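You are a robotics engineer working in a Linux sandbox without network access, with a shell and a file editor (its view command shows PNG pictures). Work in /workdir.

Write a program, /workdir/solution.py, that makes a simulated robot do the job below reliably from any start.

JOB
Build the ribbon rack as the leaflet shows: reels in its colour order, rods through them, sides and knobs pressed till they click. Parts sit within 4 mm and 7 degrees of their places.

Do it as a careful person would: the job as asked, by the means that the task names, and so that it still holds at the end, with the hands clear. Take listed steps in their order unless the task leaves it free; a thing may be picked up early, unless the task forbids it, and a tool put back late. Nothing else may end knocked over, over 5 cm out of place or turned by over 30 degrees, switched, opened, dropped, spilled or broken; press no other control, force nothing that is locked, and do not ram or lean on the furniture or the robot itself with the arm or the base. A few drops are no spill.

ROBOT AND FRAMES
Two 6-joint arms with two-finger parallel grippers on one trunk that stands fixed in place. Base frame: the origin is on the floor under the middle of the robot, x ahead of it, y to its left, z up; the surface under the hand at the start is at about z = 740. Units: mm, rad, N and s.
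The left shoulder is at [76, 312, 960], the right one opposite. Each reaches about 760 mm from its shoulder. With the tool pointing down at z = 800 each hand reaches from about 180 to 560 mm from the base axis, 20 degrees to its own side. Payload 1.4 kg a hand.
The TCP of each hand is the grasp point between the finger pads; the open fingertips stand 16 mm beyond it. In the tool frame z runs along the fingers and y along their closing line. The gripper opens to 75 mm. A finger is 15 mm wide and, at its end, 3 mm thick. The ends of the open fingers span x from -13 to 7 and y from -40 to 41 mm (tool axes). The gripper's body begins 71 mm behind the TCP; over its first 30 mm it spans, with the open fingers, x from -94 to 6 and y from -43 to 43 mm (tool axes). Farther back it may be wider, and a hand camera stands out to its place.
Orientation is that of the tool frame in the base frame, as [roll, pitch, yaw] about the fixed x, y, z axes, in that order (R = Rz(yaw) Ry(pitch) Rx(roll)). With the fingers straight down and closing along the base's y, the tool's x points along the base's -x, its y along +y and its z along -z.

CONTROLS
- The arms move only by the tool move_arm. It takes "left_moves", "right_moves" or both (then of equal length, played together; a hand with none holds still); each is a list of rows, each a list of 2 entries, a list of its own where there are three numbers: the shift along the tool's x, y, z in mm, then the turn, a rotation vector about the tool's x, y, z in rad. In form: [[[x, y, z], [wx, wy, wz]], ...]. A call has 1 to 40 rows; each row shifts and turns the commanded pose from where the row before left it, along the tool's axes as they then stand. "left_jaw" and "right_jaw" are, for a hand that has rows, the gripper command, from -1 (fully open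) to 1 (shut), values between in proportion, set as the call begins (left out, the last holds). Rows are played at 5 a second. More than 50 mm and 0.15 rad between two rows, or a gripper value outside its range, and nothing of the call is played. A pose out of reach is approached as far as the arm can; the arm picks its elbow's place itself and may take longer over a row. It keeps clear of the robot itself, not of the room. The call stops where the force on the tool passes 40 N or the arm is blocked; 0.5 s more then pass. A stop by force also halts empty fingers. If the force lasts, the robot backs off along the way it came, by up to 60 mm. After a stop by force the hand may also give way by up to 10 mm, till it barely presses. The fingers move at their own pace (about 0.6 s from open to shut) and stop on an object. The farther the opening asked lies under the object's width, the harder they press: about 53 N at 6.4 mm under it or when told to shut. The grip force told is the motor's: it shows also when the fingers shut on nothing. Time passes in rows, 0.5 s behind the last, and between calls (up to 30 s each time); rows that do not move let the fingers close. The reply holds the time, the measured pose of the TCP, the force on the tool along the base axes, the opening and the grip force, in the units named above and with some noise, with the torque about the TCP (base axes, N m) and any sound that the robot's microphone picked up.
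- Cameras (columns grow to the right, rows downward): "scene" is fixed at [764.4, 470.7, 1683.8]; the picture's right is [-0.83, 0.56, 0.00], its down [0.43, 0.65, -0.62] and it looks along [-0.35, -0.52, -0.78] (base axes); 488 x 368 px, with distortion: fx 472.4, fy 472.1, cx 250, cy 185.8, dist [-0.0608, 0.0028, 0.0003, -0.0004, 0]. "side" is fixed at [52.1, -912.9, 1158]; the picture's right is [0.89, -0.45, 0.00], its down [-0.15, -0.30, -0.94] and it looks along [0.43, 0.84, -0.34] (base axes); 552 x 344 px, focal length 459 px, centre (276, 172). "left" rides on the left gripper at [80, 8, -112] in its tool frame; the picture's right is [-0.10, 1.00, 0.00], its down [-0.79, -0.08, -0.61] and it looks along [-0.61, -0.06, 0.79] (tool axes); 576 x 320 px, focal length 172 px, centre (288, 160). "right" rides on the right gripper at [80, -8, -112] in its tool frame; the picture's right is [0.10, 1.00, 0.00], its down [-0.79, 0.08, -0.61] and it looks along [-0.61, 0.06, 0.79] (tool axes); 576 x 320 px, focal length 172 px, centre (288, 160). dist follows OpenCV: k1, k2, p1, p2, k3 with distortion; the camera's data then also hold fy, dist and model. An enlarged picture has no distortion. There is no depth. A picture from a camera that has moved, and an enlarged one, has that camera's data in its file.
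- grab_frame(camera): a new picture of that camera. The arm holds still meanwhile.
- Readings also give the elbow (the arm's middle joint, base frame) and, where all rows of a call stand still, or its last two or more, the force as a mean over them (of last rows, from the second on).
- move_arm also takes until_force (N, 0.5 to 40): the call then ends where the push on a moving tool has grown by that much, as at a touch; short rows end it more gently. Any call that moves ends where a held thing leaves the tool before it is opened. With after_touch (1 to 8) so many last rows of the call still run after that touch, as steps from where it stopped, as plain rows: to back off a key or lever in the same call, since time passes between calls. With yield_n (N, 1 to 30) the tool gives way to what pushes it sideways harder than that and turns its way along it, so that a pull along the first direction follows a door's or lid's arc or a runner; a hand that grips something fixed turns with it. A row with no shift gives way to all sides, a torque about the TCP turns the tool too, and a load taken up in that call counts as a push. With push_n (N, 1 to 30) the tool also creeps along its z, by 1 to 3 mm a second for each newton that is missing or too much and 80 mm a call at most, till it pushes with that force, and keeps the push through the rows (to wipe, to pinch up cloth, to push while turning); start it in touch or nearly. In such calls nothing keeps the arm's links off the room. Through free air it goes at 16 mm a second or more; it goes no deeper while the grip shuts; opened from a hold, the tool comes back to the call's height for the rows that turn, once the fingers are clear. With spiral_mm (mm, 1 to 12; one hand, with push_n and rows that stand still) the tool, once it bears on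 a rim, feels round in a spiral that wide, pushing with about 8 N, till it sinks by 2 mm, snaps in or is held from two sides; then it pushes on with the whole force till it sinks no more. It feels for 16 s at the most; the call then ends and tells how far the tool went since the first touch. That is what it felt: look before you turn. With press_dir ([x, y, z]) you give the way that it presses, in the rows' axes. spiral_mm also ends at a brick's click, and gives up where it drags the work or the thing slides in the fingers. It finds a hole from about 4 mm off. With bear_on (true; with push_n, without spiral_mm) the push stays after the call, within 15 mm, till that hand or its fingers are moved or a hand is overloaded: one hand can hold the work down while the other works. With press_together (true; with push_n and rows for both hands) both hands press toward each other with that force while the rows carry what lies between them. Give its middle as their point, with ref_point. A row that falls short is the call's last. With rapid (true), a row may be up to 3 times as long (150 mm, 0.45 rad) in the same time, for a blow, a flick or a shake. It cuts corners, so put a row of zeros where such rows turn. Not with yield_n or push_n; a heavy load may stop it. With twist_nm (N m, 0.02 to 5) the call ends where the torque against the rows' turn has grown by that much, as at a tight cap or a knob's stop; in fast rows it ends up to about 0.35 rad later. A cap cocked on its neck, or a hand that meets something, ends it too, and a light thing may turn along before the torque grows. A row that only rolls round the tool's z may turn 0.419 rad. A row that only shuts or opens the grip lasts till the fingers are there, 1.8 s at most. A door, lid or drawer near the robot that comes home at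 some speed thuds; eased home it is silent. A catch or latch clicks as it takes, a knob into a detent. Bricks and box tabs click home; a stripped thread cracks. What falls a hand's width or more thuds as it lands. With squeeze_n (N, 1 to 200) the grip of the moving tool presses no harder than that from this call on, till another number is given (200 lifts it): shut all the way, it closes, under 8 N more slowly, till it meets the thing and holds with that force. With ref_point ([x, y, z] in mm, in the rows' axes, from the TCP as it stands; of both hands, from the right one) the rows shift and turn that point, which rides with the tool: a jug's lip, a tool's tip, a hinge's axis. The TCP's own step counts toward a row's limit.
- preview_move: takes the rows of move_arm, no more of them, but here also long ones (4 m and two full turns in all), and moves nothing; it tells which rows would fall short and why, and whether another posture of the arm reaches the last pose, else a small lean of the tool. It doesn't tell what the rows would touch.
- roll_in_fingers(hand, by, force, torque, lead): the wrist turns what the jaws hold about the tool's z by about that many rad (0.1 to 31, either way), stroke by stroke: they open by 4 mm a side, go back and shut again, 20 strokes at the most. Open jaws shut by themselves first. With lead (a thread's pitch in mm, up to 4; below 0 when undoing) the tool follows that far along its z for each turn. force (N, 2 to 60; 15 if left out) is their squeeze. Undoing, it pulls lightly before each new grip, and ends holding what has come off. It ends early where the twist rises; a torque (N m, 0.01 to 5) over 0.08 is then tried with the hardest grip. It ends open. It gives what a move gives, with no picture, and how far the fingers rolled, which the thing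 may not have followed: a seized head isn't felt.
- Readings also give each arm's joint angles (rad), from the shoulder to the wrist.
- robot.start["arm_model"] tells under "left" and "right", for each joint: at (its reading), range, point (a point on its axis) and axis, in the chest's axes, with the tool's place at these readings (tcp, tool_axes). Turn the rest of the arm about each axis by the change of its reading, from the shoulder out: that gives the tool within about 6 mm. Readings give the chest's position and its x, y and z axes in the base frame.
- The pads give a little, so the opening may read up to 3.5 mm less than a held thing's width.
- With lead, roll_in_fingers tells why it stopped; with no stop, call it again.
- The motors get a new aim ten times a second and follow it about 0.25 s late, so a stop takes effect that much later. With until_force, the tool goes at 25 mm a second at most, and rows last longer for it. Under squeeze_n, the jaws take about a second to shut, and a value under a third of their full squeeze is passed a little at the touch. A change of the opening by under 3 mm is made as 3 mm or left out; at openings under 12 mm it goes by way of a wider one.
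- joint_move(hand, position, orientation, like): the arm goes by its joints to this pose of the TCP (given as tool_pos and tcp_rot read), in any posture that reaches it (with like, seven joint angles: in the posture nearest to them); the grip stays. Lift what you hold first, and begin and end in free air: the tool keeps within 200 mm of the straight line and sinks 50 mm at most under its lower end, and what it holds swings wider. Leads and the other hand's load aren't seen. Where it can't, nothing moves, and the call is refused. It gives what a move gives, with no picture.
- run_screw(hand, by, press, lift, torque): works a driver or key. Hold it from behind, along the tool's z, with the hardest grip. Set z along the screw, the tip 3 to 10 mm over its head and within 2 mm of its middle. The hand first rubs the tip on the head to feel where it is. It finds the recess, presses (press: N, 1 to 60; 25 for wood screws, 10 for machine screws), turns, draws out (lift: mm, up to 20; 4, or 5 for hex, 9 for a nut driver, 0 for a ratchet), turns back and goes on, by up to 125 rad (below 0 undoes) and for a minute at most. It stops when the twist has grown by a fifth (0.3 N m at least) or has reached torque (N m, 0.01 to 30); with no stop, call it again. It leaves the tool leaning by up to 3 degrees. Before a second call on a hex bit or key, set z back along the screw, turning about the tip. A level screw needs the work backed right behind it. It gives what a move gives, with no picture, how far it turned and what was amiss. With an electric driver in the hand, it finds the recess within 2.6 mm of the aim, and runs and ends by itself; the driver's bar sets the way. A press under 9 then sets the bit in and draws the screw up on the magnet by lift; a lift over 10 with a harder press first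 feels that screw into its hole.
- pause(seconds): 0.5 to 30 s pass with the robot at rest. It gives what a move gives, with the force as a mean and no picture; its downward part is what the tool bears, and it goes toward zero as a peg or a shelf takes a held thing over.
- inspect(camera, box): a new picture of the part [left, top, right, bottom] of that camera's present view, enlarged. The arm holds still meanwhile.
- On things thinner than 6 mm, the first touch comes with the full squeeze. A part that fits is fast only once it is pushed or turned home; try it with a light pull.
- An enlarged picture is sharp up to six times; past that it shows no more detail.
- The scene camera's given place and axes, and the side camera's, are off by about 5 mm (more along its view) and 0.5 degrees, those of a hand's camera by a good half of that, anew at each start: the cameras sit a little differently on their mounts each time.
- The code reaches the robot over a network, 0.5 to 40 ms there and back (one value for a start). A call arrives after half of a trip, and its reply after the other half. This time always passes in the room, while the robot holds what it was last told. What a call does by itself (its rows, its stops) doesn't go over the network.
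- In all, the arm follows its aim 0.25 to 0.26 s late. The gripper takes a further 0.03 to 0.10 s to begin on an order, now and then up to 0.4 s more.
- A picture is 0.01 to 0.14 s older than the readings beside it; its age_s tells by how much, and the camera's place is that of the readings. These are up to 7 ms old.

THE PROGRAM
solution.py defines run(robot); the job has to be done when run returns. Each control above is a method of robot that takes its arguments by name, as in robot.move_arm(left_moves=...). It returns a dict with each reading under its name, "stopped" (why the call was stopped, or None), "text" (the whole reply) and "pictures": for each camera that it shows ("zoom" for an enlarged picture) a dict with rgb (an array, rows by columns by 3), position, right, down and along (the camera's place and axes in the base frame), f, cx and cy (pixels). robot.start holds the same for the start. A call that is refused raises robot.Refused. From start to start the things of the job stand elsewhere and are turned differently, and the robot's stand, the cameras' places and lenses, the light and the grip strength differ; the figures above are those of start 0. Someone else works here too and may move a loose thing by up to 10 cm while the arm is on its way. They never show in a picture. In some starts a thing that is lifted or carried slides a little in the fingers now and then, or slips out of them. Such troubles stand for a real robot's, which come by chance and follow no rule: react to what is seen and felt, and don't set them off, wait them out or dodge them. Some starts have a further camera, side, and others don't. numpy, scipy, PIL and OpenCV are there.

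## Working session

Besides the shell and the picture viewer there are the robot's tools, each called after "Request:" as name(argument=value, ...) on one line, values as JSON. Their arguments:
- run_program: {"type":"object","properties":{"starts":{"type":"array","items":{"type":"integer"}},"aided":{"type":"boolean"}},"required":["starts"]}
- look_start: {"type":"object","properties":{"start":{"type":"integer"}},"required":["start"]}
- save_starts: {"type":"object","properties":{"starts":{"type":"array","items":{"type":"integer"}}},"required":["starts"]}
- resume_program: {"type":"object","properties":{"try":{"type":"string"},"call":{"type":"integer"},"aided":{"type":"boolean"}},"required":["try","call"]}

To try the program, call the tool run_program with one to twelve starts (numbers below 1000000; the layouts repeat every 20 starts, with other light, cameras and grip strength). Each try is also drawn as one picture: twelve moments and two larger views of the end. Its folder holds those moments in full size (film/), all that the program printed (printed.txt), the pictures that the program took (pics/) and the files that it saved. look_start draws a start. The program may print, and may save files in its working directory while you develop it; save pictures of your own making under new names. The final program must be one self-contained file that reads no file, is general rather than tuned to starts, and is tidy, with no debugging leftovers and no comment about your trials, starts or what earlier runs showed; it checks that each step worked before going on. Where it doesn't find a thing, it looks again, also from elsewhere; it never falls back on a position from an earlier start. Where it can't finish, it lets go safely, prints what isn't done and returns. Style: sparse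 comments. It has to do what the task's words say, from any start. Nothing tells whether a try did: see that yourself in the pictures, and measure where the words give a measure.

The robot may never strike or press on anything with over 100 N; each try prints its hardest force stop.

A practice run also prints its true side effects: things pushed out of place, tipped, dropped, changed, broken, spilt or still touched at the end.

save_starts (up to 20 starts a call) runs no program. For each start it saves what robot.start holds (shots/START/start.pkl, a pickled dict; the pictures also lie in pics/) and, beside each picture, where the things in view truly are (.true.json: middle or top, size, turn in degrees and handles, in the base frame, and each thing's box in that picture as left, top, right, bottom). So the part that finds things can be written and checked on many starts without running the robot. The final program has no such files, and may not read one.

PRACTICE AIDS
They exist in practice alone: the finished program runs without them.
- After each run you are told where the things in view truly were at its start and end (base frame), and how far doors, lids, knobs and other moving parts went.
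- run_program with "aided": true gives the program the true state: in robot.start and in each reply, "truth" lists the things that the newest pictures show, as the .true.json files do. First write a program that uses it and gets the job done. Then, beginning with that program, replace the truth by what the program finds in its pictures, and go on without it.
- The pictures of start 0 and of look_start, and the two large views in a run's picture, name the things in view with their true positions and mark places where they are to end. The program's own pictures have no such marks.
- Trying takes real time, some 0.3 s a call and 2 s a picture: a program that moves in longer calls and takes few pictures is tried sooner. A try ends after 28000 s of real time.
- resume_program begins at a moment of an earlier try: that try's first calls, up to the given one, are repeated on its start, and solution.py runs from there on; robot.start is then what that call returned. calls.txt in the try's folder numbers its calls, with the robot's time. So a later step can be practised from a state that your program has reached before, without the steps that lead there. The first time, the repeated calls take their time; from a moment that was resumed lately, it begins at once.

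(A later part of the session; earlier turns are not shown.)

```bash
cd /workdir && cat src/f_arm.py src/g_cell.py
```

```text
class Snag(Exception):
    """A step did not work out."""


class Arm:
    """One arm: where its tool truly is, and how to get it to a place in spite of friction, play and sag.

    The true pose differs from the read one by a model (joint zeros, play, flex, a shift, the tool's seat and
    a local rest) that a Kalman filter learns from the hand camera.
    """

    ZERO, PLAY, FLEX, SHIFT, SEAT, REST = (slice(a, b) for a, b in ((0, 6), (6, 12), (12, 18), (18, 21), (21, 27), (27, 33)))
    DOUBT = np.r_[[0.06] * 6, 0.003, 0.001, 0.001, [0.003] * 3, 0, 0.003, 0.004, [0.015] * 3, [18] * 3,
                  [1.5] * 3, [0.008] * 3, [1.0] * 3, [0.005] * 3]
    STIFFNESS = np.array([80, 80, 80, 10, 10, 10]) * 1e3
    DRAG_BY_WEIGHT = np.array([[0, -2.7, -1.6, 0, -7, 0], [0, 1.9, 1.4, 0, -7, 0]]) / 1000
    DRAG_BY_SIDE = np.array([0, -4, -3.7, 2, 2, 0]) / 1000

    def __init__(self, name, reply, kit):
        self.name, self.kit = name, kit
        self.chain = Chain(reply["arm_model"][name], inv(kit) @ pose(reply["chest position"], np.transpose(reply["chest axes"])))
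        self.x, self.P = np.zeros(33), np.diag(self.DOUBT ** 2)
        self.x[self.PLAY] = 0.003, 0.001, 0.001, 0.004, 0.004, 0.004
        self.friction = np.array([[-9, -9, -14, -20, -19, -14], [8, 8, 7, 20, 19, 14]]) / 1000
        self.slack, self.heading, self.run, self.q = np.zeros(6), np.zeros(6), np.zeros(6), self.chain.at
        self.read(reply)
        self.aim, self.slack = self.q.copy(), np.zeros(6)
        self.mount = inv(self.read_pose) @ inv(kit) @ camera_pose(reply["pictures"][name])
        self.fingers = [Body("finger", finger_solids(g), pose()) for g in (-1, 1)]
        self.palm = Body("palm", palm_solids() + camera_solids(self.mount[1, 3]), pose())
        lengths = np.linalg.norm(np.diff(self.chain.point[1:4], axis=0), axis=1)
        self.links = [Body("link", [cylinder(2, (-35, n + 35), 42, PLASTIC, edges=False)], pose()) for n in (*lengths, 74)]
        self.load, self.grip, self.width = None, None, 0

    def read(self, reply):
        told = {key: np.array(reply[f"{self.name}_{key}"], float) for key in ("tool_pos", "tcp_rot", "joint angles", "wrist_force")}
        self.read_pose = inv(self.kit) @ pose(told["tool_pos"], Rotation.from_euler("xyz", told["tcp_rot"]).as_matrix())
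        self.force, self.opening = told["wrist_force"] @ self.kit[:3, :3], float(reply[self.name + "_opening"])
        q = told["joint angles"][self.chain.used]
        T, J, _ = self.chain.forward(q)
        weight = np.r_[[100.0] * 3, [1e6] * 3]
        q = q + np.linalg.solve((J.T * weight) @ J + 5e6 * np.eye(6), (J.T * weight) @ gap(T, self.read_pose))
        self.moved, self.q = q - self.q, q
        self.slack = np.clip(self.slack + self.moved / self.play, -1, 1)
        keep = np.exp(-np.abs(self.moved).sum() / 1.2)
        self.x[self.REST] *= keep
        self.P[self.REST] *= keep
        self.P[:, self.REST] *= keep
        self.P[self.REST, self.REST] += np.diag(self.DOUBT[self.REST] ** 2) * (1.01 - keep ** 2)

    @property
    def play(self):
        return np.maximum(self.x[self.PLAY], 0.0008)

    @property
    def posture(self):
        return self.q - self.play * self.slack

    @property
    def tool(self):
        return self.forward(self.posture)[0]

    def forward(self, posture):
        T, J, points = self.chain.forward(posture + self.x[self.ZERO] + self.x[self.FLEX] * self.chain.weight(posture))
        T = nudged(T @ nudged(np.eye(4), self.x[self.SEAT]), self.x[self.REST] + np.r_[self.x[self.SHIFT], 0, 0, 0])
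        return T, J, points + self.x[self.SHIFT]

    def inverse(self, T, near=None):
        """Postures that truly put the tool at T, and how far they stay from the joints' ends (below 0: out of reach)."""
        T = nudged(T, -self.x[self.REST] - np.r_[self.x[self.SHIFT], 0, 0, 0]) @ inv(nudged(np.eye(4), self.x[self.SEAT]))
        u, reached = self.chain.inverse(T, near)
        q = u - self.x[self.ZERO]
        for _ in range(2):
            q = u - self.x[self.ZERO] - self.x[self.FLEX] * self.chain.weight(q)
        room = np.minimum(q - self.chain.range[:, 0] - (0, 0, 0.4, 0, 0, 0), self.chain.range[:, 1] - q).min(-1)
        return q, np.where(reached, room - 0.06, -1)

    def hand(self, tool=None, opening=None):
        """The hand's bodies, placed at that pose."""
        self.palm.T = self.tool if tool is None else tool
        for g, finger in zip((-0.5, 0.5), self.fingers):
            finger.T = self.palm.T @ pose(EY * g * (self.opening if opening is None else opening))
        return self.fingers + [self.palm]

    def limb(self, posture=None):
        """The links' bodies, placed at that posture."""
        tool, _, points = self.forward(self.posture if posture is None else posture)
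        joints = [*points[1:4], apply(tool, (-45, 0, -166))]
        for link, a, b in zip(self.links, joints, joints[1:]):
            link.T = pose(a, swing(EZ, b - a))
        return self.links

    def slopes(self):
        T, J, _ = self.forward(self.posture)
        return np.hstack([J, -J * self.slack, J * self.chain.weight(self.q), np.eye(6, 3), np.kron(np.eye(2), T[:3, :3]), np.eye(6)])

    def doubt(self):
        """Covariance of the camera's pose."""
        H = lever(self.tool[:3, :3] @ self.mount[:3, 3]) @ self.slopes()
        return H @ self.P @ H.T

    def learn(self, eye, covariance):
        """Take in where the camera was seen to be."""
        A = lever(-eye[:3, :3] @ self.mount[:3, :3].T @ self.mount[:3, 3])
        noise = A @ covariance @ A.T + np.diag([0.1] * 3 + [0.001] * 3) ** 2
        before = self.x.copy()
        for _ in range(3):
            H = self.slopes()
            gain = self.P @ H.T @ np.linalg.inv(H @ self.P @ H.T + noise)
            self.x = before + gain @ (gap(self.tool, eye @ inv(self.mount)) + H @ (self.x - before))
        self.P = self.P - gain @ H @ self.P
        self.P = (self.P + self.P.T) / 2

    def drag(self, q):
        """How far each joint trails its command at these angles, going down and going up."""
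        laden = bool(self.load) and self.load.kind == "side"
        return self.friction + self.DRAG_BY_WEIGHT * self.chain.weight(q)[..., None, :] + self.DRAG_BY_SIDE * laden

    def aims(self, path):
        """Joint commands that lead each joint by its friction and play along a path of postures."""
        out, at, aim, self.run = [], self.posture, self.aim, np.zeros(6)
        for step, (down, up) in zip(path, self.drag(np.array(path))):
            way = np.sign(step - at) * (np.abs(step - at) > 3e-4)
            aim = np.where(way == 0, aim, step + self.play * way + np.where(way > 0, up, down))
            self.run = np.where(way == 0, self.run, self.run * (way == self.heading) + np.abs(step - at))
            at, self.heading = np.where(way == 0, at, step), np.where(way == 0, self.heading, way)
            out.append(aim)
        return np.clip(out, *(self.chain.range + (0.004, -0.004)).T)

    def note_drag(self):
        """Learn how far each joint trails its command, from those that have just made a run."""
        down, up = self.drag(self.q)
        change = (self.aim - self.q - np.where(self.heading > 0, up, down)) * (self.run > 0.007)
        self.friction += np.clip(change, -0.01, 0.01) * np.where(self.heading > 0, [[0.1], [0.4]], [[0.4], [0.1]])
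        self.slack, self.run = np.where(self.run > 0.007, self.heading, self.slack), np.zeros(6)

    def note_touch(self):
        """A push on the hand bends the arm in ways that the readings miss."""
        self.P[self.REST, self.REST] += np.diag(self.DOUBT[self.REST] ** 2) * 0.5

    def braces(self, way, point, forces):
        """Joint commands under which the hand, where it stands, pushes that way at that point with these forces."""
        T, J, _ = self.forward(self.posture)
        strain = np.outer(forces, np.r_[way, np.cross(point - T[:3, 3], way)] @ J / self.STIFFNESS)
        down, up = self.drag(self.q)
        friction = np.maximum(up - down, 0.004) / 2
        return self.q + (down + up) / 2 + strain + friction * np.tanh(strain / friction)

    def rows(self, aims):
        T = self.chain.forward(np.vstack([self.aim, aims]))[0]
        steps = inv(T[:-1]) @ T[1:]
        return np.stack([steps[:, :3, 3], rotvec(steps[:, :3, :3])], 1)
MAT_HEIGHT, WIDEST = 750, 75
DOWN = turn(EY, 180)
STEADY = spread((1, 1, 0.02), (0.0003, 0.0003, 0.012))


def ease(n):
    return (1 - np.cos(np.pi * np.arange(1, n + 1) / n)) / 2


class Cell:
    """The robot and what it knows of the kit, all in the kit's frame."""

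    def __init__(self, robot):
        self.robot, self.parts, self.clicks = robot, kit_bodies(), 0
        self.built, self.lost, self.moved, self.suspects = [], [], set(), set()
        self.base = self.parts["base"]
        self.kit, eye = self.find_kit()
        self.scene = Eye(eye)
        self.arms = [Arm(name, robot.start, self.kit) for name in ("left", "right")]
        easel = [(x, y, z) for x, z in ((200, -10), (340, 250), (480, 250), (480, -10)) for y in (-350, 350)]
        self.trunk = Body("trunk", [box((-150, 180), (-450, 450), (790, 885), PLASTIC, edges=False)], inv(self.kit))
        self.keep_out = [self.trunk, Body("leaflet", [hull(easel, WHITE, edges=False)], pose()),
                         Body("column", [box((-150, 60), (-60, 60), (885, 1500), PLASTIC, edges=False)], inv(self.kit))]

    def find_kit(self):
        picture = self.robot.start["pictures"]["scene"]
        for _ in range(3):
            kit, eye, score = find_kit(picture, list(self.parts.values()), MAT_HEIGHT)
            if score > 0.45:
                return kit, eye
            picture = self.robot.grab_frame(camera="scene")["pictures"]["scene"]
        raise Snag("the kit is not in sight")

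    def other(self, arm):
        return self.arms[arm is self.arms[0]]

    def call(self, control, **settings):
        try:
            reply = getattr(self.robot, control)(**settings)
        except self.robot.Refused as refusal:
            raise Snag(f"{control} was refused: {refusal}")
        self.clicks += any(word in line for line in reply["text"].splitlines() if "heard" in line for word in ("snap", "click"))
        for arm in self.arms:
            arm.read(reply)
            if arm.load:
                arm.load.T = arm.tool @ arm.grip
        return reply

    # Seeing

    def picture(self, camera, eye, at=None, zoom=1):
        if zoom == 1:
            return View(self.robot.grab_frame(camera=camera)["pictures"][camera], eye)
        whole = View(self.robot.start["pictures"][camera], eye)
        half = np.rint(whole.size / zoom / 2)
        middle = np.rint(np.clip(whole.project(at)[0], half, whole.size - half))
        box = [int(v) for v in np.r_[middle - half, middle + half]]
        return View(self.robot.inspect(camera=camera, box=box)["pictures"]["zoom"], eye)

    def scenery(self):
        return list(self.parts.values()) + [b for arm in self.arms for b in arm.hand() + arm.limb()[:2]]

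    def view_from(self, arm, at=None, zoom=1):
        """A picture from the hand with the camera's true place, if that can be found from the things that it shows."""
        eye = Eye(arm.tool @ arm.mount)
        view, bodies = self.picture(arm.name, eye, at, zoom), self.scenery()
        riding = arm.hand() + ([arm.load] if arm.load else [])
        anchors = [b for b in self.parts.values() if all(b is not a.load for a in self.arms)]
        doubt = np.sqrt(np.diag(arm.doubt()))
        for wide in (2 * doubt[3:].max() + doubt[:3].max() / 150, 0.15):
            if wide * view.f > 6:
                locate(view, bodies, anchors, min(wide, 0.16), riding)
            sets, _ = fit([view], bodies, anchors, {eye: spread(5, 0.03)}, WIDE, dict.fromkeys(riding, eye))
            if agreement(sets) > 0.4:
                return view
        if arm.load:
            arm.load.T = arm.tool @ arm.grip

    def look(self, arm, loose=(), at=None, zoom=1, both=False):
        """Learn from the hand's camera, or from both, where the hands and the `loose` bodies (body -> information) are.

        Returns how well the pictures bear out each of these bodies.
        """
        loose, views, other = dict(loose), {arm: self.view_from(arm, at, zoom) or self.view_from(arm)}, self.other(arm)
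        if not views[arm]:
            raise Snag(f"the {arm.name} hand does not know its way")
        if both and (view := self.view_from(other, at, np.clip(norm(apply(other.tool, other.mount[:3, 3]) - at) / 100, 1, 6))):
            views[other] = view
        riding = {b: self.base for b in self.built}
        for a, view in views.items():
            riding.update(dict.fromkeys(a.fingers + [a.palm] + ([a.load] if a.load else []), view.eye))
        wanted = [self.parts["mat"], self.base, *(b for b in self.built if b.kind == "side"), *loose]
        bodies = list(self.parts.values()) + [b for a in self.arms for b in a.fingers + [a.palm] + a.links[:2]]
        free = {**{v.eye: spread(3, 0.02) for v in views.values()}, self.base: STEADY, **loose}
        sets, C = fit(list(views.values()), bodies, wanted, free, WIDE, riding)
        for a, view in views.items():
            if a.load:
                a.grip = a.mount @ inv(view.eye.T) @ a.load.T
            a.learn(view.eye.T, C[view.eye])
            if a.load:
                a.load.T = a.tool @ a.grip
        return {body: agreement(sets, [body], 0.6) for body in [self.base, *loose]}

    def seat_camera(self, arm):
        """Find how the camera truly sits on the hand, from the fingers that it sees."""
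        information = spread(4, 0.003)
        backdrop = Body("backdrop", [box((-5e3, 5e3), (-5e3, 5e3), (300, 400), (190, 190, 190), edges=False)], pose())
        for opening in (30, WIDEST):
            self.jaws(arm, opening)
            eye = Eye(arm.mount)
            view = self.picture(arm.name, eye, (0, 0, -10), 2)
            sets, C = fit([view], arm.hand(pose()) + [backdrop], arm.fingers, {eye: information}, ((20, (12, 8)),) + WIDE)
            if agreement(sets) > 0.3:
                arm.mount, information = eye.T, np.linalg.inv(C[eye] + np.diag([0.3] * 3 + [0.002] * 3) ** 2)

    # Moving

    def play(self, aims, free=True, **settings):
        """Play joint commands (arm -> rows of angles), in as many rows and calls as the robot needs."""
        strides = [(np.linalg.norm(arm.rows(a), axis=2) / (46, 0.14)).max(1) for arm, a in aims.items()]
        cuts = np.max(strides, 0).astype(int) + 1
        aims = {arm: np.vstack([np.linspace(p, q, n + 1)[1:] for p, q, n in zip(np.vstack([arm.aim, a]), a, cuts)])
                for arm, a in aims.items()}
        for i in range(0, cuts.sum(), 40):
            reply = self.call("move_arm", **{arm.name + "_moves": arm.rows(a[i:i + 40]).tolist() for arm, a in aims.items()}, **settings)
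            for arm, a in aims.items():
                arm.aim = a[i:i + 40][-1]
            if reply["stopped"] or "out of reach" in reply["text"]:
                short = max(np.abs(arm.aim - arm.q).max() for arm in aims)
                for arm in aims:
                    self.relax(arm)
                if reply["stopped"] or short > 0.1:
                    raise Snag("a move was cut short: " + str(reply["stopped"] or "out of reach"))
        for arm in aims:
            arm.note_drag() if free else arm.note_touch()
        return reply

    def relax(self, arm):
        """Tell the arm to be where it is, which also makes its command known again."""
        T = self.kit @ arm.chain.forward(arm.q)[0]
        arm.aim = arm.q.copy()
        self.call("joint_move", hand=arm.name, position=T[:3, 3].tolist(),
                  orientation=Rotation.from_matrix(T[:3, :3]).as_euler("xyz").tolist(),
                  like=np.insert(arm.q, 2, 0).tolist())

    def jaws(self, arm, opening, squeeze=200, rows=3):
        self.play({arm: np.array([arm.aim] * rows)}, False, squeeze_n=squeeze,
                  **{arm.name + "_jaw": float(np.clip(1 - 2 * opening / WIDEST, -1, 1))})

    def line(self, arm, stops, pace):
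        """Postures that lead the tool straight from stop to stop, at `pace` mm a row."""
        poses = []
        for a, b in zip([arm.tool, *stops], stops):
            d = gap(a, b)
            poses.append(nudged(a, ease(int(max(norm(d[:3]), 120 * norm(d[3:])) * 1.4 / pace) + 2)[:, None] * d))
        path, room = arm.inverse(np.concatenate(poses), arm.posture)
        if room.min() < -0.3:
            raise Snag(f"the {arm.name} hand cannot get there")
        return path

    def glide(self, arm, *stops, pace=12, free=True):
        self.play({arm: arm.aims(self.line(arm, stops, pace))}, free)

    def steer(self, arm, goal, point, slack):
        """Glide to the goal, and aim beyond it along the axes in which a point of the tool ends more than `slack` off."""
        beyond = np.zeros(3)
        for _ in range(4):
            self.glide(arm, nudged(goal, beyond), pace=3, free=False)
            miss = apply(goal, point) - apply(arm.tool, point)
            if (np.abs(miss) < slack).all():
                return True
            beyond = np.clip(beyond + 0.7 * miss * (np.abs(miss) > slack), -7, 7)
        return False

    def run_up(self, arm, goal, back):
        """Back off and come in again: joints with friction make no small steps, but they end a run well."""
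        (end, start), room = arm.inverse(np.array([goal, nudged(goal, back)]), arm.posture)
        if room.min() < -0.3:
            raise Snag(f"the {arm.name} hand cannot get there")
        lead, miss = start - end, end - arm.posture
        idle = np.abs(lead) < 0.008
        right = idle & (np.abs(miss) < (0.0008, 0.001, 0.001, 0.002, 0.002, 0.004))
        way = np.where(arm.heading == 0, np.sign(miss), arm.heading)
        share = np.array([1, 1, 0.8, 0.6, 0.4, 0.2, 0])[:, None]
        path = end + np.where(idle, -0.012 * way * np.maximum(share - 0.3, 0) / 0.7, lead * share)
        self.play({arm: arm.aims(np.where(right, arm.posture, path))})

    def settle(self, arm, goal, back, tolerance, point=(0, 0, 0), tries=6):
        """Bring a point of the tool to its place within the tolerance, which is tighter across `back` than along it."""
        for _ in range(tries):
            miss = apply(goal, point) - apply(arm.tool, point)
            along = miss @ unit(back)
            if max(norm(miss - along * unit(back)), abs(along) / 2.5, 50 * norm(gap(arm.tool, goal)[3:])) < tolerance:
                return True
            self.run_up(arm, goal, back)
        return False

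    def press(self, pushes, forces=(8, 14, 19, 23, 27, 30)):
        """Push ever harder (arm -> direction and point) till there is a click, then ease off; a stop eases off too."""
        steps = {arm: arm.braces(*push, forces) for arm, push in pushes.items()}
        with contextlib.suppress(Snag):
            for i in range(len(forces)):
                if not self.clicks:
                    self.play({arm: np.linspace(arm.aim, steps[arm][i], 4)[1:] for arm in pushes}, False)
            for _ in range(2):
                self.play({arm: np.linspace(arm.aim, arm.q, 3)[1:] for arm in pushes}, False)
        return self.clicks > 0

    def fixtures(self, but):
        return [b for b in self.parts.values() if b is not but and b not in self.lost] + self.keep_out

    def obstacles(self, arm):
        return self.fixtures(arm.load) + self.other(arm).hand() + self.other(arm).limb()

    def room_at(self, arm, posture, obstacles, opening=None, limit=20):
        """The gap between the arm with its load and all else."""
        tool = arm.forward(posture)[0]
        moving = arm.hand(tool, opening) + arm.limb(posture)[1:]
        if arm.load:
            arm.load.T = tool @ arm.grip
            moving.append(arm.load)
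        least = clearance(moving, obstacles, limit)
        if arm.load:
            arm.load.T = arm.tool @ arm.grip
        return least

    def raised(self, arm, posture, height):
        tool = arm.forward(posture)[0]
        if tool[2, 3] >= height:
            return posture
        inward = unit((arm.chain.point[0] - tool[:3, 3]) * (1, 1, 0))
        up = nudged(tool, (height - tool[2, 3]) * EZ + np.outer((0, 20, 40, 80, -20, -50), inward))
        postures, room = arm.inverse(up, posture)
        return postures[(room > 0).argmax()]

    def travel(self, arm, end):
        """Go to a posture by the lowest way that keeps clear of everything."""
        obstacles = self.obstacles(arm)
        margin = 9 + 1.5 * np.sqrt(np.diag(arm.doubt())[:3].max())
        ends = [self.room_at(arm, p, obstacles, limit=margin) for p in (arm.posture, end)]
        best = None
        for height in (0, 100, 125, 150, 180, 220, 270):
            stops = [arm.posture, self.raised(arm, arm.posture, height), self.raised(arm, end, height), end]
            path = []
            for a, b in zip(stops, stops[1:]):
                reach = np.abs((b - a) * (500, 500, 400, 300, 300, 250)).max()
                path += list(a + ease(int(reach / 25) + 2)[:, None] * (b - a)) if reach > 1 else []
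            if not path:
                return
            points = arm.forward(np.array([arm.posture] + path))[0][:, :3, 3]
            needs = np.minimum(margin, np.min([e - 1.5 + 0.1 * np.linalg.norm(points[1:] - p, axis=1)
                                               for e, p in zip(ends, points[[0, -1]])], 0))
            lack = max(need - self.room_at(arm, p, obstacles, limit=margin) for p, need in zip(path, needs))
            if best is None or lack < best[0] - 1:
                best = lack, path
            if lack <= 0:
                break
        if best[0] > margin - 3:
            raise Snag(f"the {arm.name} arm has no clear way")
        self.play({arm: arm.aims(best[1])})

    def park(self, arm):
        """Take the arm out of the way, with its camera on the rack."""
        out = 1 if arm.name == "left" else -1
        spot = apply(inv(self.kit), (270, out * 420, 990))
        pitch, roll, yaw = lattice(range(10, 41, 10), range(0, 41, 10), range(0, 61, 15)).T
        tools = pose(spot, self.kit[:3, :3].T) @ turn(EY, -pitch) @ turn(EX, -out * roll) @ turn(EZ, -out * yaw) @ DOWN
        sight = unit((inv(tools @ arm.mount) @ np.r_[self.base.at + 60 * EZ, 1])[:, :3])
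        postures, room = arm.inverse(tools)
        aside = np.maximum(np.abs(sight[:, 0]) - 0.5, 0) + np.maximum(sight[:, 1] + 0.15, 0)
        posture = postures[np.argmin(1000 * (aside + np.maximum(0.1 - room, 0)) + np.hypot(pitch, roll) + yaw / 3)]
        if np.abs(posture - arm.posture).max() > 0.3:
            self.travel(arm, posture)
```

```bash
cd /workdir && cat src/h_plan.py src/i_a_find.py src/i_b_handle.py
```

```text
def grasps(width, spots, yaws, axis, tilts, pad):
    """Widths and tool poses in a part's frame: over each spot, turned and tilted, with that spot at `pad` in the tool's axes."""
    return [(width, pose(s) @ turn(axis, t) @ turn(EZ, yaw) @ DOWN @ pose(-np.array(pad))) for s in spots for yaw in yaws for t in tilts]


class Kind:
    """How parts of one kind are taken.

    `core` spans the point, line or plane that comes to lie midway between the pads, `turns` are the rotations under
    which such a part stays the same, and `rough` grasps only serve to move it.
    """

    def __init__(self, squeeze, care, core, turns, fine, rough):
        self.squeeze, self.care, self.core = squeeze, care, core
        self.turns, self.fine, self.round = np.array(turns), len(fine), len(turns) > 4
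        self.widths, self.holds = (np.array(a) for a in zip(*fine, *rough))


SPINS, HALVES, MIDDLE = turn(EY, np.arange(0, 360, 10)), turn(EZ, [0, 180]), [(0, 0, 0)]
KINDS = dict(
    reel=Kind(20, 2, 0, [s @ h for s in SPINS for h in HALVES], grasps(54, MIDDLE, [90], EX, range(-49, 50, 7), (-2, 0, 2)),
              grasps(54, MIDDLE, [90], EX, (-56, -41, 41, 56), (0, 0, 12))
              + grasps(21.4, [(0, 0, 12)], [0], EX, [0], (-2, 0, 2))),
    side=Kind(200, 1.5, EX + EZ, HALVES, grasps(11.7, [(0, 0, 54)], [0], EY, range(-40, 41, 8), (-2, 0, 0)),
              grasps(8, [(0, 0, 81.2)], [90], EX, (-45, -54), (3.5, 0, 13.2))),
    rail=Kind(200, 1.2, EY, [h @ f for h in HALVES for f in turn(EY, [0, 180])],
              grasps(21.5, MIDDLE, [90], EX, range(-36, 37, 12), (-2, 0, 7)) + grasps(21.5, MIDDLE, [90], EX, range(-36, 37, 12), (-1, 0, 12)),
              [(w, turn(EY, roll) @ g) for roll in (-28, -14, 0, 14, 28)
               for w, g in grasps(21.5, np.outer((-45, 0, 45), EY), [90], EX, (-24, 0, 24), (0, 0, 13))]),
    rod=Kind(200, 0.8, EY, SPINS, grasps(21.8, [(0, 8.6, 0)], [-90], EX, [-45], (0, 0, 14)),
             grasps(21.8, [(0, 8, 0)], [-90, 90], EX, [-25, 0, 25], (0, 0, 12))),
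    knob=Kind(200, 0.8, EY, SPINS, grasps(21.8, [(0, -3, 0)], [90], EX, [45], (0, 0, 14)),
              grasps(21.8, MIDDLE, [-90, 90], EX, [-54, -36, -15, 15, 36, 54], (0, 0, 14))))
Carry = namedtuple("Carry", "cost arm width tool rest", defaults=(np.inf, None, None, None, None))
SPARE = 12


def upright(part, T):
    """The same pose of a round part, spun so that its own z points up."""
    if not KINDS[part.kind].round:
        return T
    return T @ turn(EY, np.degrees(np.arctan2(T[2, 0], T[2, 2])))


def lifted(T):
    return nudged(T, np.outer((0, 25, 60), EZ))


def let_down(part, T):
    """The way down to a rest. A flat rail that is held askew is let go as a finger meets the mat."""
    return lifted(nudged(T, 10 * (part.kind == "rail") * EZ))


class Holds:
    """The ways in which one arm can hold a part at the first of the poses `stops` and take it through the others."""

    def __init__(self, arm, part, stops, obstacles, spare=SPARE, fine=False):
        kind, held = KINDS[part.kind], arm.load is part
        self.arm, self.obstacles, self.spare, self.way = arm, obstacles, spare, np.array(stops) @ inv(stops[0])
        self.widths, holds = ([arm.width], inv(arm.grip)[None]) if held else (kind.widths, kind.holds)
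        self.leeway = 1.5 * held
        self.tools = upright(part, stops[0]) @ kind.turns @ holds[:, None]
        tilt = np.arccos(np.clip(-self.tools[..., 2, 2], -1, 1))
        level = np.abs(self.tools[..., 2, 1])
        self.cost = np.where(tilt < 1.05 + 0.15 * held, (tilt / 0.6) ** 2 + (level / 0.4) ** 2, np.inf)
        self.cost[kind.fine:] += np.inf if fine else 1
        self.postures = np.zeros(self.cost.shape + (len(stops), 6))
        for i, offset in enumerate(self.way):
            live = np.isfinite(self.cost)
            if live.any():
                q, room = arm.inverse(offset @ self.tools[live], self.postures[live, i - 1] if i else None)
                strain = (np.maximum(1.15 - q[:, 2], 0) / 0.3) ** 2 + (np.maximum(0.2 - room, 0) / 0.15) ** 2
                self.cost[live] += np.where(room > -0.08 * held, strain / len(stops), np.inf)
                self.postures[live, i] = q
        self.checked = {}

    def room(self, hold, k):
        arm, width = self.arm, self.widths[hold]
        least = clearance(arm.hand(self.tools[hold, k], width)[:2], self.obstacles, 7.5) + 0.5
        for offset, posture in zip(self.way, self.postures[hold, k]):
            if least > 0:
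                *fingers, palm = arm.hand(offset @ self.tools[hold, k], min(width + self.spare, WIDEST))
                least = clearance(fingers, self.obstacles, least)
                least = clearance([palm] + arm.limb(posture)[1:], self.obstacles, least + 7) - 7
        return least + self.leeway

    def best(self, hold):
        """Cost and tool pose of the best clear way to use this grasp."""
        if hold not in self.checked:
            found = np.inf, None
            for k in np.argsort(self.cost[hold]):
                if self.cost[hold, k] >= found[0]:
                    break
                room = self.room(hold, k)
                if room > 1.5:
                    found = min(found, (self.cost[hold, k] + 4 / room, self.tools[hold, k]), key=lambda f: f[0])
            self.checked[hold] = found
        return self.checked[hold]


def best_carry(sources, goals):
    """Of the arms' holds at two places, the cheapest pair with one arm and one grasp."""
    bounds = [(a.cost[j].min() + b.cost[j].min(), j, a, b) for a in sources for b in goals if a.arm is b.arm for j in range(len(a.cost))]
    best = Carry()
    for bound, j, a, b in sorted(bounds, key=lambda x: x[0]):
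        if bound >= best.cost:
            break
        if np.isfinite(b.best(j)[0]) and a.best(j)[0] + b.best(j)[0] < best.cost:
            best = Carry(a.best(j)[0] + b.best(j)[0], a.arm, a.widths[j], a.best(j)[1])
    return best


def rests(cell, part, coming=()):
    """Free places where a part may wait to be taken anew, the handiest first."""
    mat = cell.parts["mat"]
    others, blocks = [b for b in cell.parts.values() if b not in (part, mat)] + list(coming), Body("blocks", mat.solids[2:], mat.T)
    if part.kind == "reel":
        poses = pose([(x, y, 27) for x, y in CRADLES.values()])
    else:
        lying = dict(rod=pose((0, 50, 10.7)) @ turn(EX, 2.3), knob=pose(10.9 * EZ), rail=pose(5.8 * EZ), side=pose(12.3 * EZ))[part.kind]
        spots = lattice((-90, -45, 0, 35, 70, 115, 150), np.arange(-345, 346, 38.3), [0])
        poses = (pose(spots)[:, None] @ turn(EZ, np.arange(0, 360 if KINDS[part.kind].round else 180, 45)) @ lying).reshape(-1, 4, 4)
    remote = np.linalg.norm((apply(cell.kit, (poses @ np.r_[part.middle, 1])[:, :3])[:, :2] - (400, 0)) * (1, 0.7), axis=1)
    for T in poses[np.argsort(remote)]:
        trial = copy.copy(part)
        trial.T = T
        if (ground(apply(T, part.skin) * (1.03, 1, 1)) == 0).all() and clearance([trial], others, 16) >= 16:
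            if part.kind == "reel" or clearance([trial], [blocks], 5) >= 5:
                yield T


def plan_carry(cell, part, stops, arms, coming=()):
    """The next carry: straight to the poses `stops`, or first to a rest. The bodies `coming` will be there by then."""
    now = cell.fixtures(part)
    later = now + list(coming)
    goals = [Holds(arm, part, stops, later, 8, True) for arm in arms]
    sources = [Holds(arm, part, cell.way_out(part), now) for arm in cell.arms]
    finishers = [goal.arm for goal in goals if np.isfinite(goal.cost.min())]
    options = [best_carry([Holds(arm, part, cell.way_out(part), later) for arm in arms] if coming else sources, goals)]

    def add_rests(onward):
        for T in itertools.islice(rests(cell, part, coming), 250):
            second = onward([Holds(arm, part, lifted(T), later) for arm in finishers]).cost
            if second + 3 < options[0].cost:
                first = best_carry(sources, [Holds(arm, part, let_down(part, T), now) for arm in cell.arms])
                if first.arm:
                    options.append(first._replace(cost=max(first.cost, second) + 0.2 * min(first.cost, second) + 3, rest=T))
            if len(options) > 7:
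                break

    if options[0].cost > min(goal.cost.min() for goal in goals) + 8:
        add_rests(lambda there: best_carry(there, goals))
    if not options[-1].arm:
        add_rests(lambda there: best_carry(there, there))
    if not options[-1].arm:
        raise Snag(f"there is no way to take the {part.name}")
    return min(options, key=lambda o: o.cost)
class Finder(Cell):
    """Noticing what is not where it should be, and finding it."""

    def in_rack(self, part, point=(0, 0, 0)):
        return apply(inv(self.base.T) @ part.T, point)

    def on_axle(self, part):
        x, y, z = self.in_rack(part)
        along = abs(part.T[:3, 1] @ self.base.T[:3, 1]) > 0.9
        return part.kind in ("rod", "knob") and along and max(abs(abs(x) - ROW), abs(z - AXLE), abs(y - 60) - 163) < 10

    def way_out(self, part):
        """The poses through which a part comes free: along its axle if it sits on one, else upwards."""
        if self.on_axle(part):
            out = self.base.T[:3, 1] * (max(230 - self.in_rack(part)[1], 5) if part.kind == "rod" else -25)
            return nudged(part.T, [0 * out, out / 2, out, out + 25 * EZ])
        return lifted(part.T)

    def overlook(self, arm, y, height, yaw=0):
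        shoulder, spot = arm.chain.point[0], np.array([0, y, height])
        bearing = np.degrees(np.arctan2(*(spot - shoulder)[1::-1]))
        tools = pose(spot) @ turn(EZ, bearing) @ turn(EY, np.array([-15, -30, -45])) @ turn(EZ, yaw) @ DOWN
        postures, room = arm.inverse(tools)
        self.travel(arm, postures[(room > 0).argmax()])

    def wake(self, arm):
        """Show the arm the kit from well above, so that it learns its own errors."""
        y = arm.chain.point[0, 1]
        self.overlook(arm, np.clip(y, -330, 330), 200)
        self.seat_camera(arm)
        self.look(arm)
        self.overlook(arm, y / 2, 150, 50 * np.sign(y))
        self.look(arm)
        self.park(arm)

    def overview(self):
        views = {"scene": self.picture("scene", self.scene), **{arm.name: self.view_from(arm) for arm in self.arms}}
        return {camera: view for camera, view in views.items() if view}

    def close_ups(self, views, at, reach):
        shots = []
        for camera, view in views.items():
            uv, z = view.project(at)
            if z > 40 and view.inside(uv):
                shots.append(self.picture(camera, view.eye, at, np.clip(view.size[1] * z / view.f / (2.6 * reach + 50), 1, 6)))
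        return shots

    def guesses(self, views, part):
        """Places to look at closely, each with a function from the close-ups to likely poses of the part."""
        T, others = part.T, [b for b in self.scenery() if b is not part] + [self.trunk]
        yield part.centre, lambda shots: [T]
        if part is self.base:
            steps = np.arange(-120, 121, 3)
            moves = (pose(lattice(steps, steps, [0]))[:, None] @ turns_about(part.at, np.outer(np.arange(-0.5, 0.51, 0.05), EZ))).reshape(-1, 4, 4)
            scores = sum(scan(Edges(v, self.scenery(), [part, *self.built]), moves, most=150) for v in views.values())
            for i in peaks(scores, moves[:, :3, 3], 12, 3):
                yield apply(moves[i] @ T, part.middle), lambda shots: [moves[i] @ T]
        else:
            for spot in likely_spots(views.values(), others, part, 6):
                yield spot, lambda shots: likely_poses(shots, others, part, spot, 5)

    def find(self, part, places):
        """Look for the part, with the hands at each of these places in turn; tell whether it was found."""
        riders, start, best = self.built if part is self.base else [], part.T, (0, part.T)
        information = spread((8, 8, 0.02), (0.0003, 0.0003, 0.1)) if part is self.base else spread(4, 0.1)
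        for y in places:
            for arm, side in zip(self.arms, (1, -1)):
                self.park(arm) if y is None else self.overlook(arm, side * y, 210)
            views = self.overview()
            for i, (spot, poses) in enumerate(self.guesses(views, part)):
                shots = self.close_ups(views, spot, part.reach * (1.4 if i else 1))
                score = refit(shots, self.scenery(), part, poses(shots), information, riders) if shots else 0
                best = max(best, (score, part.T), key=lambda b: b[0])
                move([part, *riders], start @ inv(part.T))
                if score > 0.58:
                    break
            if best[0] > 0.42:
                move([part, *riders], best[1] @ inv(part.T))
                self.moved.add(part)
                return True
        return False

    def find_in_hand(self, arm):
        """Find the load anew, where it has slid or turned between the pads; tell whether it has."""
        part, views = arm.load, {a.name: view for a in self.arms if (view := self.view_from(a))}
        if arm.name not in views:
            return False
        tool, steps, found = views[arm.name].eye.T @ inv(arm.mount), np.arange(-18, 19, 1.5), []
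        bodies = [*self.parts.values(), *self.other(arm).hand(), *arm.hand(tool)]
        shots = self.close_ups(views, apply(tool @ arm.grip, part.middle), part.reach)

        def pivot(degrees):
            return tool @ pose(8 * EZ) @ turn(EY, degrees) @ pose(-8 * EZ) @ inv(tool)

        shifts = (pose(lattice(steps, [0], steps) @ tool[:3, :3].T)[:, None] @ pivot(np.arange(-8, 9, 2))).reshape(-1, 4, 4)
        for angle in range(-90, 91, 18):
            part.T = pivot(angle) @ tool @ arm.grip
            scores = sum(scan(Edges(view, bodies, [part]), shifts, 2.5, 120) for view in shots)
            found.append((scores.max() - abs(angle) / 1000, shifts[scores.argmax()] @ part.T))
        information = in_axes(tool, spread((3, 0.5, 3), (0.03, 0.1, 0.03)))
        present = refit(shots, bodies, part, [tool @ arm.grip], in_axes(tool, spread(0.5, 0.01)))
        starts = [tool @ arm.grip] + [T for _, T in sorted(found, key=lambda f: -f[0])[:3]]
        slid = refit(shots, bodies, part, starts, information) > max(0.45, present + 0.12)
        if slid:
            arm.grip = inv(tool) @ part.T
        part.T = arm.tool @ arm.grip
        return slid
STORED, LOOSE = spread((4, 4, 0.2), (0.01, 0.005, 0.1)), spread((4, 4, 1), (0.04, 0.04, 0.1))


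def unspun(part, before, after):
    """The pose `after`, less any spin since `before` that a round part cannot show."""
    return pose(after[:3, 3], swing(before[:3, 1], after[:3, 1]) @ before[:3, :3]) if KINDS[part.kind].round else after


def centred(part, grip):
    """The part's pose in the hand with the pads bearing on it from both sides."""
    core = apply(inv(grip), 8 * EZ) * KINDS[part.kind].core
    return nudged(grip, -apply(grip, core)[1] * EY)


class Handler(Finder):
    """Taking, holding and letting go of parts."""

    def hover(self, arm, tool, way=EZ, least=40):
        """Travel to the first roomy pose on the way back from `tool`."""
        obstacles, options = self.obstacles(arm), []
        for back in range(least, 125, 12):
            posture, room = arm.inverse(nudged(tool, back * way))
            if room > -0.1:
                options.append((self.room_at(arm, posture, obstacles, limit=12), -back, posture))
                if options[-1][0] >= 12:
                    break
        if not options:
            raise Snag(f"the {arm.name} hand cannot get there")
        self.travel(arm, max(options, key=lambda o: o[:2])[2])

    def look_at(self, arm, part, zoom=1):
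        before = part.T
        seen = self.look(arm, {part: LOOSE if part in self.moved else STORED}, part.centre, zoom)[part]
        if seen < (0.2 if part in self.moved else 0.33):
            part.T = before
            self.suspects.add(part)
            raise Snag(f"the {part.name} is not where it was")
        part.T = unspun(part, before, part.T)

    def pick(self, part, carry):
        arm, grip = carry.arm, inv(carry.tool) @ part.T

        def above(height):
            return nudged(part.T @ inv(grip), height * EZ)

        self.park(self.other(arm))
        arm.width = carry.width
        self.jaws(arm, arm.width + SPARE)
        self.hover(arm, carry.tool)
        self.look_at(arm, part)
        near = next((h for h in range(18, 60, 4) if clearance(arm.hand(above(h), 0)[:2], [part], 3) >= 3), 60)
        self.glide(arm, above(near))
        self.look_at(arm, part, 2)
        self.settle(arm, above(near), 10 * EZ, 2.5)
        self.glide(arm, above(1), pace=8)
        self.settle(arm, above(0), 10 * EZ, KINDS[part.kind].care, tries=3)
        self.grasp(arm, part.kind)
        arm.load, arm.grip = part, inv(arm.tool) @ part.T
        self.moved.add(part)
        self.look_held(arm, part.centre, turns=0.05)
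        self.draw_out(arm)

    def grasp(self, arm, kind):
        self.jaws(arm, 0, KINDS[kind].squeeze, 6)
        if abs(arm.opening - arm.width) > 4:
            raise Snag(f"the grip on the {kind} missed")

    def draw_out(self, arm):
        self.glide(arm, *self.way_out(arm.load)[1:] @ inv(arm.grip), free=False)

    def look_held(self, arm, at, zoom=2, both=False, turns=(0.015, 0.05, 0.015), least=0.4):
        """Look at the load as well, and search the hand for it where the pictures agree by less than `least`."""
        part, before = arm.load, arm.grip
        if arm.opening < arm.width - 4:
            raise Snag(f"the {part.name} has slipped out")
        for again in (False, True):
            arm.grip = centred(part, arm.grip)
            part.T = arm.tool @ arm.grip
            seen = self.look(arm, {part: in_axes(arm.tool, spread((1.5, 0.5, 1.5), turns))}, at, zoom, both)
            if again or seen[part] > least or not self.find_in_hand(arm):
                break
        arm.grip = unspun(part, before, arm.grip)
        part.T = arm.tool @ arm.grip
        return seen

    def holding(self, arm, tool, T):
        """The pose nearest to `tool` in which the hand has its load at T."""
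        kind, now = KINDS[arm.load.kind], (tool @ arm.grip)[:3, :3]
        if kind.round:
            way = np.sign(now[:, 1] @ T[:3, 1]) if arm.load.kind == "reel" else 1
            return pose(T[:3, 3], swing(now[:, 1], way * T[:3, 1]) @ now) @ inv(arm.grip)
        return max(T @ kind.turns, key=lambda S: np.trace(S[:3, :3].T @ now)) @ inv(arm.grip)

    def aim(self, arm, stops, spare):
        """If the present grip serves for these poses of the load: a function from such a pose to the tool's."""
        tool = Holds(arm, arm.load, stops, self.fixtures(arm.load), spare).best(0)[1]
        return None if tool is None else lambda T: self.holding(arm, tool, T)

    def release(self, arm, back=55 * EZ):
        arm.load = None
        self.jaws(arm, arm.width + 10)
        self.glide(arm, nudged(arm.tool, back))

    def put_down(self, arm, rest=None, coming=()):
        """Set the load down at that rest, or at the first that the grip serves for."""
        part = arm.load
        self.park(self.other(arm))
        for T in itertools.chain([] if rest is None else [rest], rests(self, part, coming)):
            goal = self.aim(arm, let_down(part, T), 10)
            if goal:
                break
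        else:
            return self.shed(arm)
        self.hover(arm, goal(T), least=30)
        self.look_held(arm, part.centre, 1, least=0.55)
        self.glide(arm, goal(nudged(T, 11 * EZ)), pace=8)
        self.look_held(arm, part.centre, 1)
        self.settle(arm, goal(nudged(T, 11 * EZ)), 10 * EZ, 1.5, arm.grip[:3, 3], 3)
        self.glide(arm, goal(nudged(T, -2 * EZ)), pace=4, free=False)
        self.look_held(arm, part.centre, 1)
        part.T = pose(np.r_[part.at[:2], T[2, 3]], (goal(T) @ arm.grip)[:3, :3])
        self.release(arm)
        self.look_at(arm, part)

    def shed(self, arm):
        """Lay the load on a free patch of the mat, however it hangs in the hand."""
        part, obstacles = arm.load, self.obstacles(arm)
        points = np.vstack([apply(b.T, b.skin) for b in arm.hand(pose())] + [apply(arm.grip, part.skin)])
        yaw, pitch = lattice(range(0, 360, 45), range(-60, 61, 20)).T
        tools = turn(EZ, yaw) @ turn(EY, pitch) @ DOWN
        middles = (tools @ arm.grip @ np.r_[part.middle, 1])[:, :3] * (1, 1, 0)
        tools = nudged(tools, -middles - np.outer((tools[:, 2, :3] @ points.T).min(1), EZ))
        tools = tools[np.argsort((tools @ arm.grip @ np.r_[part.middle, 1])[:, 2] + np.abs(pitch) / 10)]
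        for spot in sorted(lattice(range(-70, 151, 44), range(-330, 331, 55), [0]), key=lambda p: norm(p - part.at)):
            options = nudged(tools, spot)
            for tool, posture, room in zip(options, *arm.inverse(nudged(options, 6 * EZ))):
                if room > 0 and self.room_at(arm, posture, obstacles, arm.width + 10, 5) >= 5:
                    self.hover(arm, tool)
                    self.glide(arm, nudged(tool, -2 * EZ), pace=4, free=False)
                    self.lost.append(part)
                    return self.release(arm)
        raise Snag(f"there is no place for the {part.name}")
```

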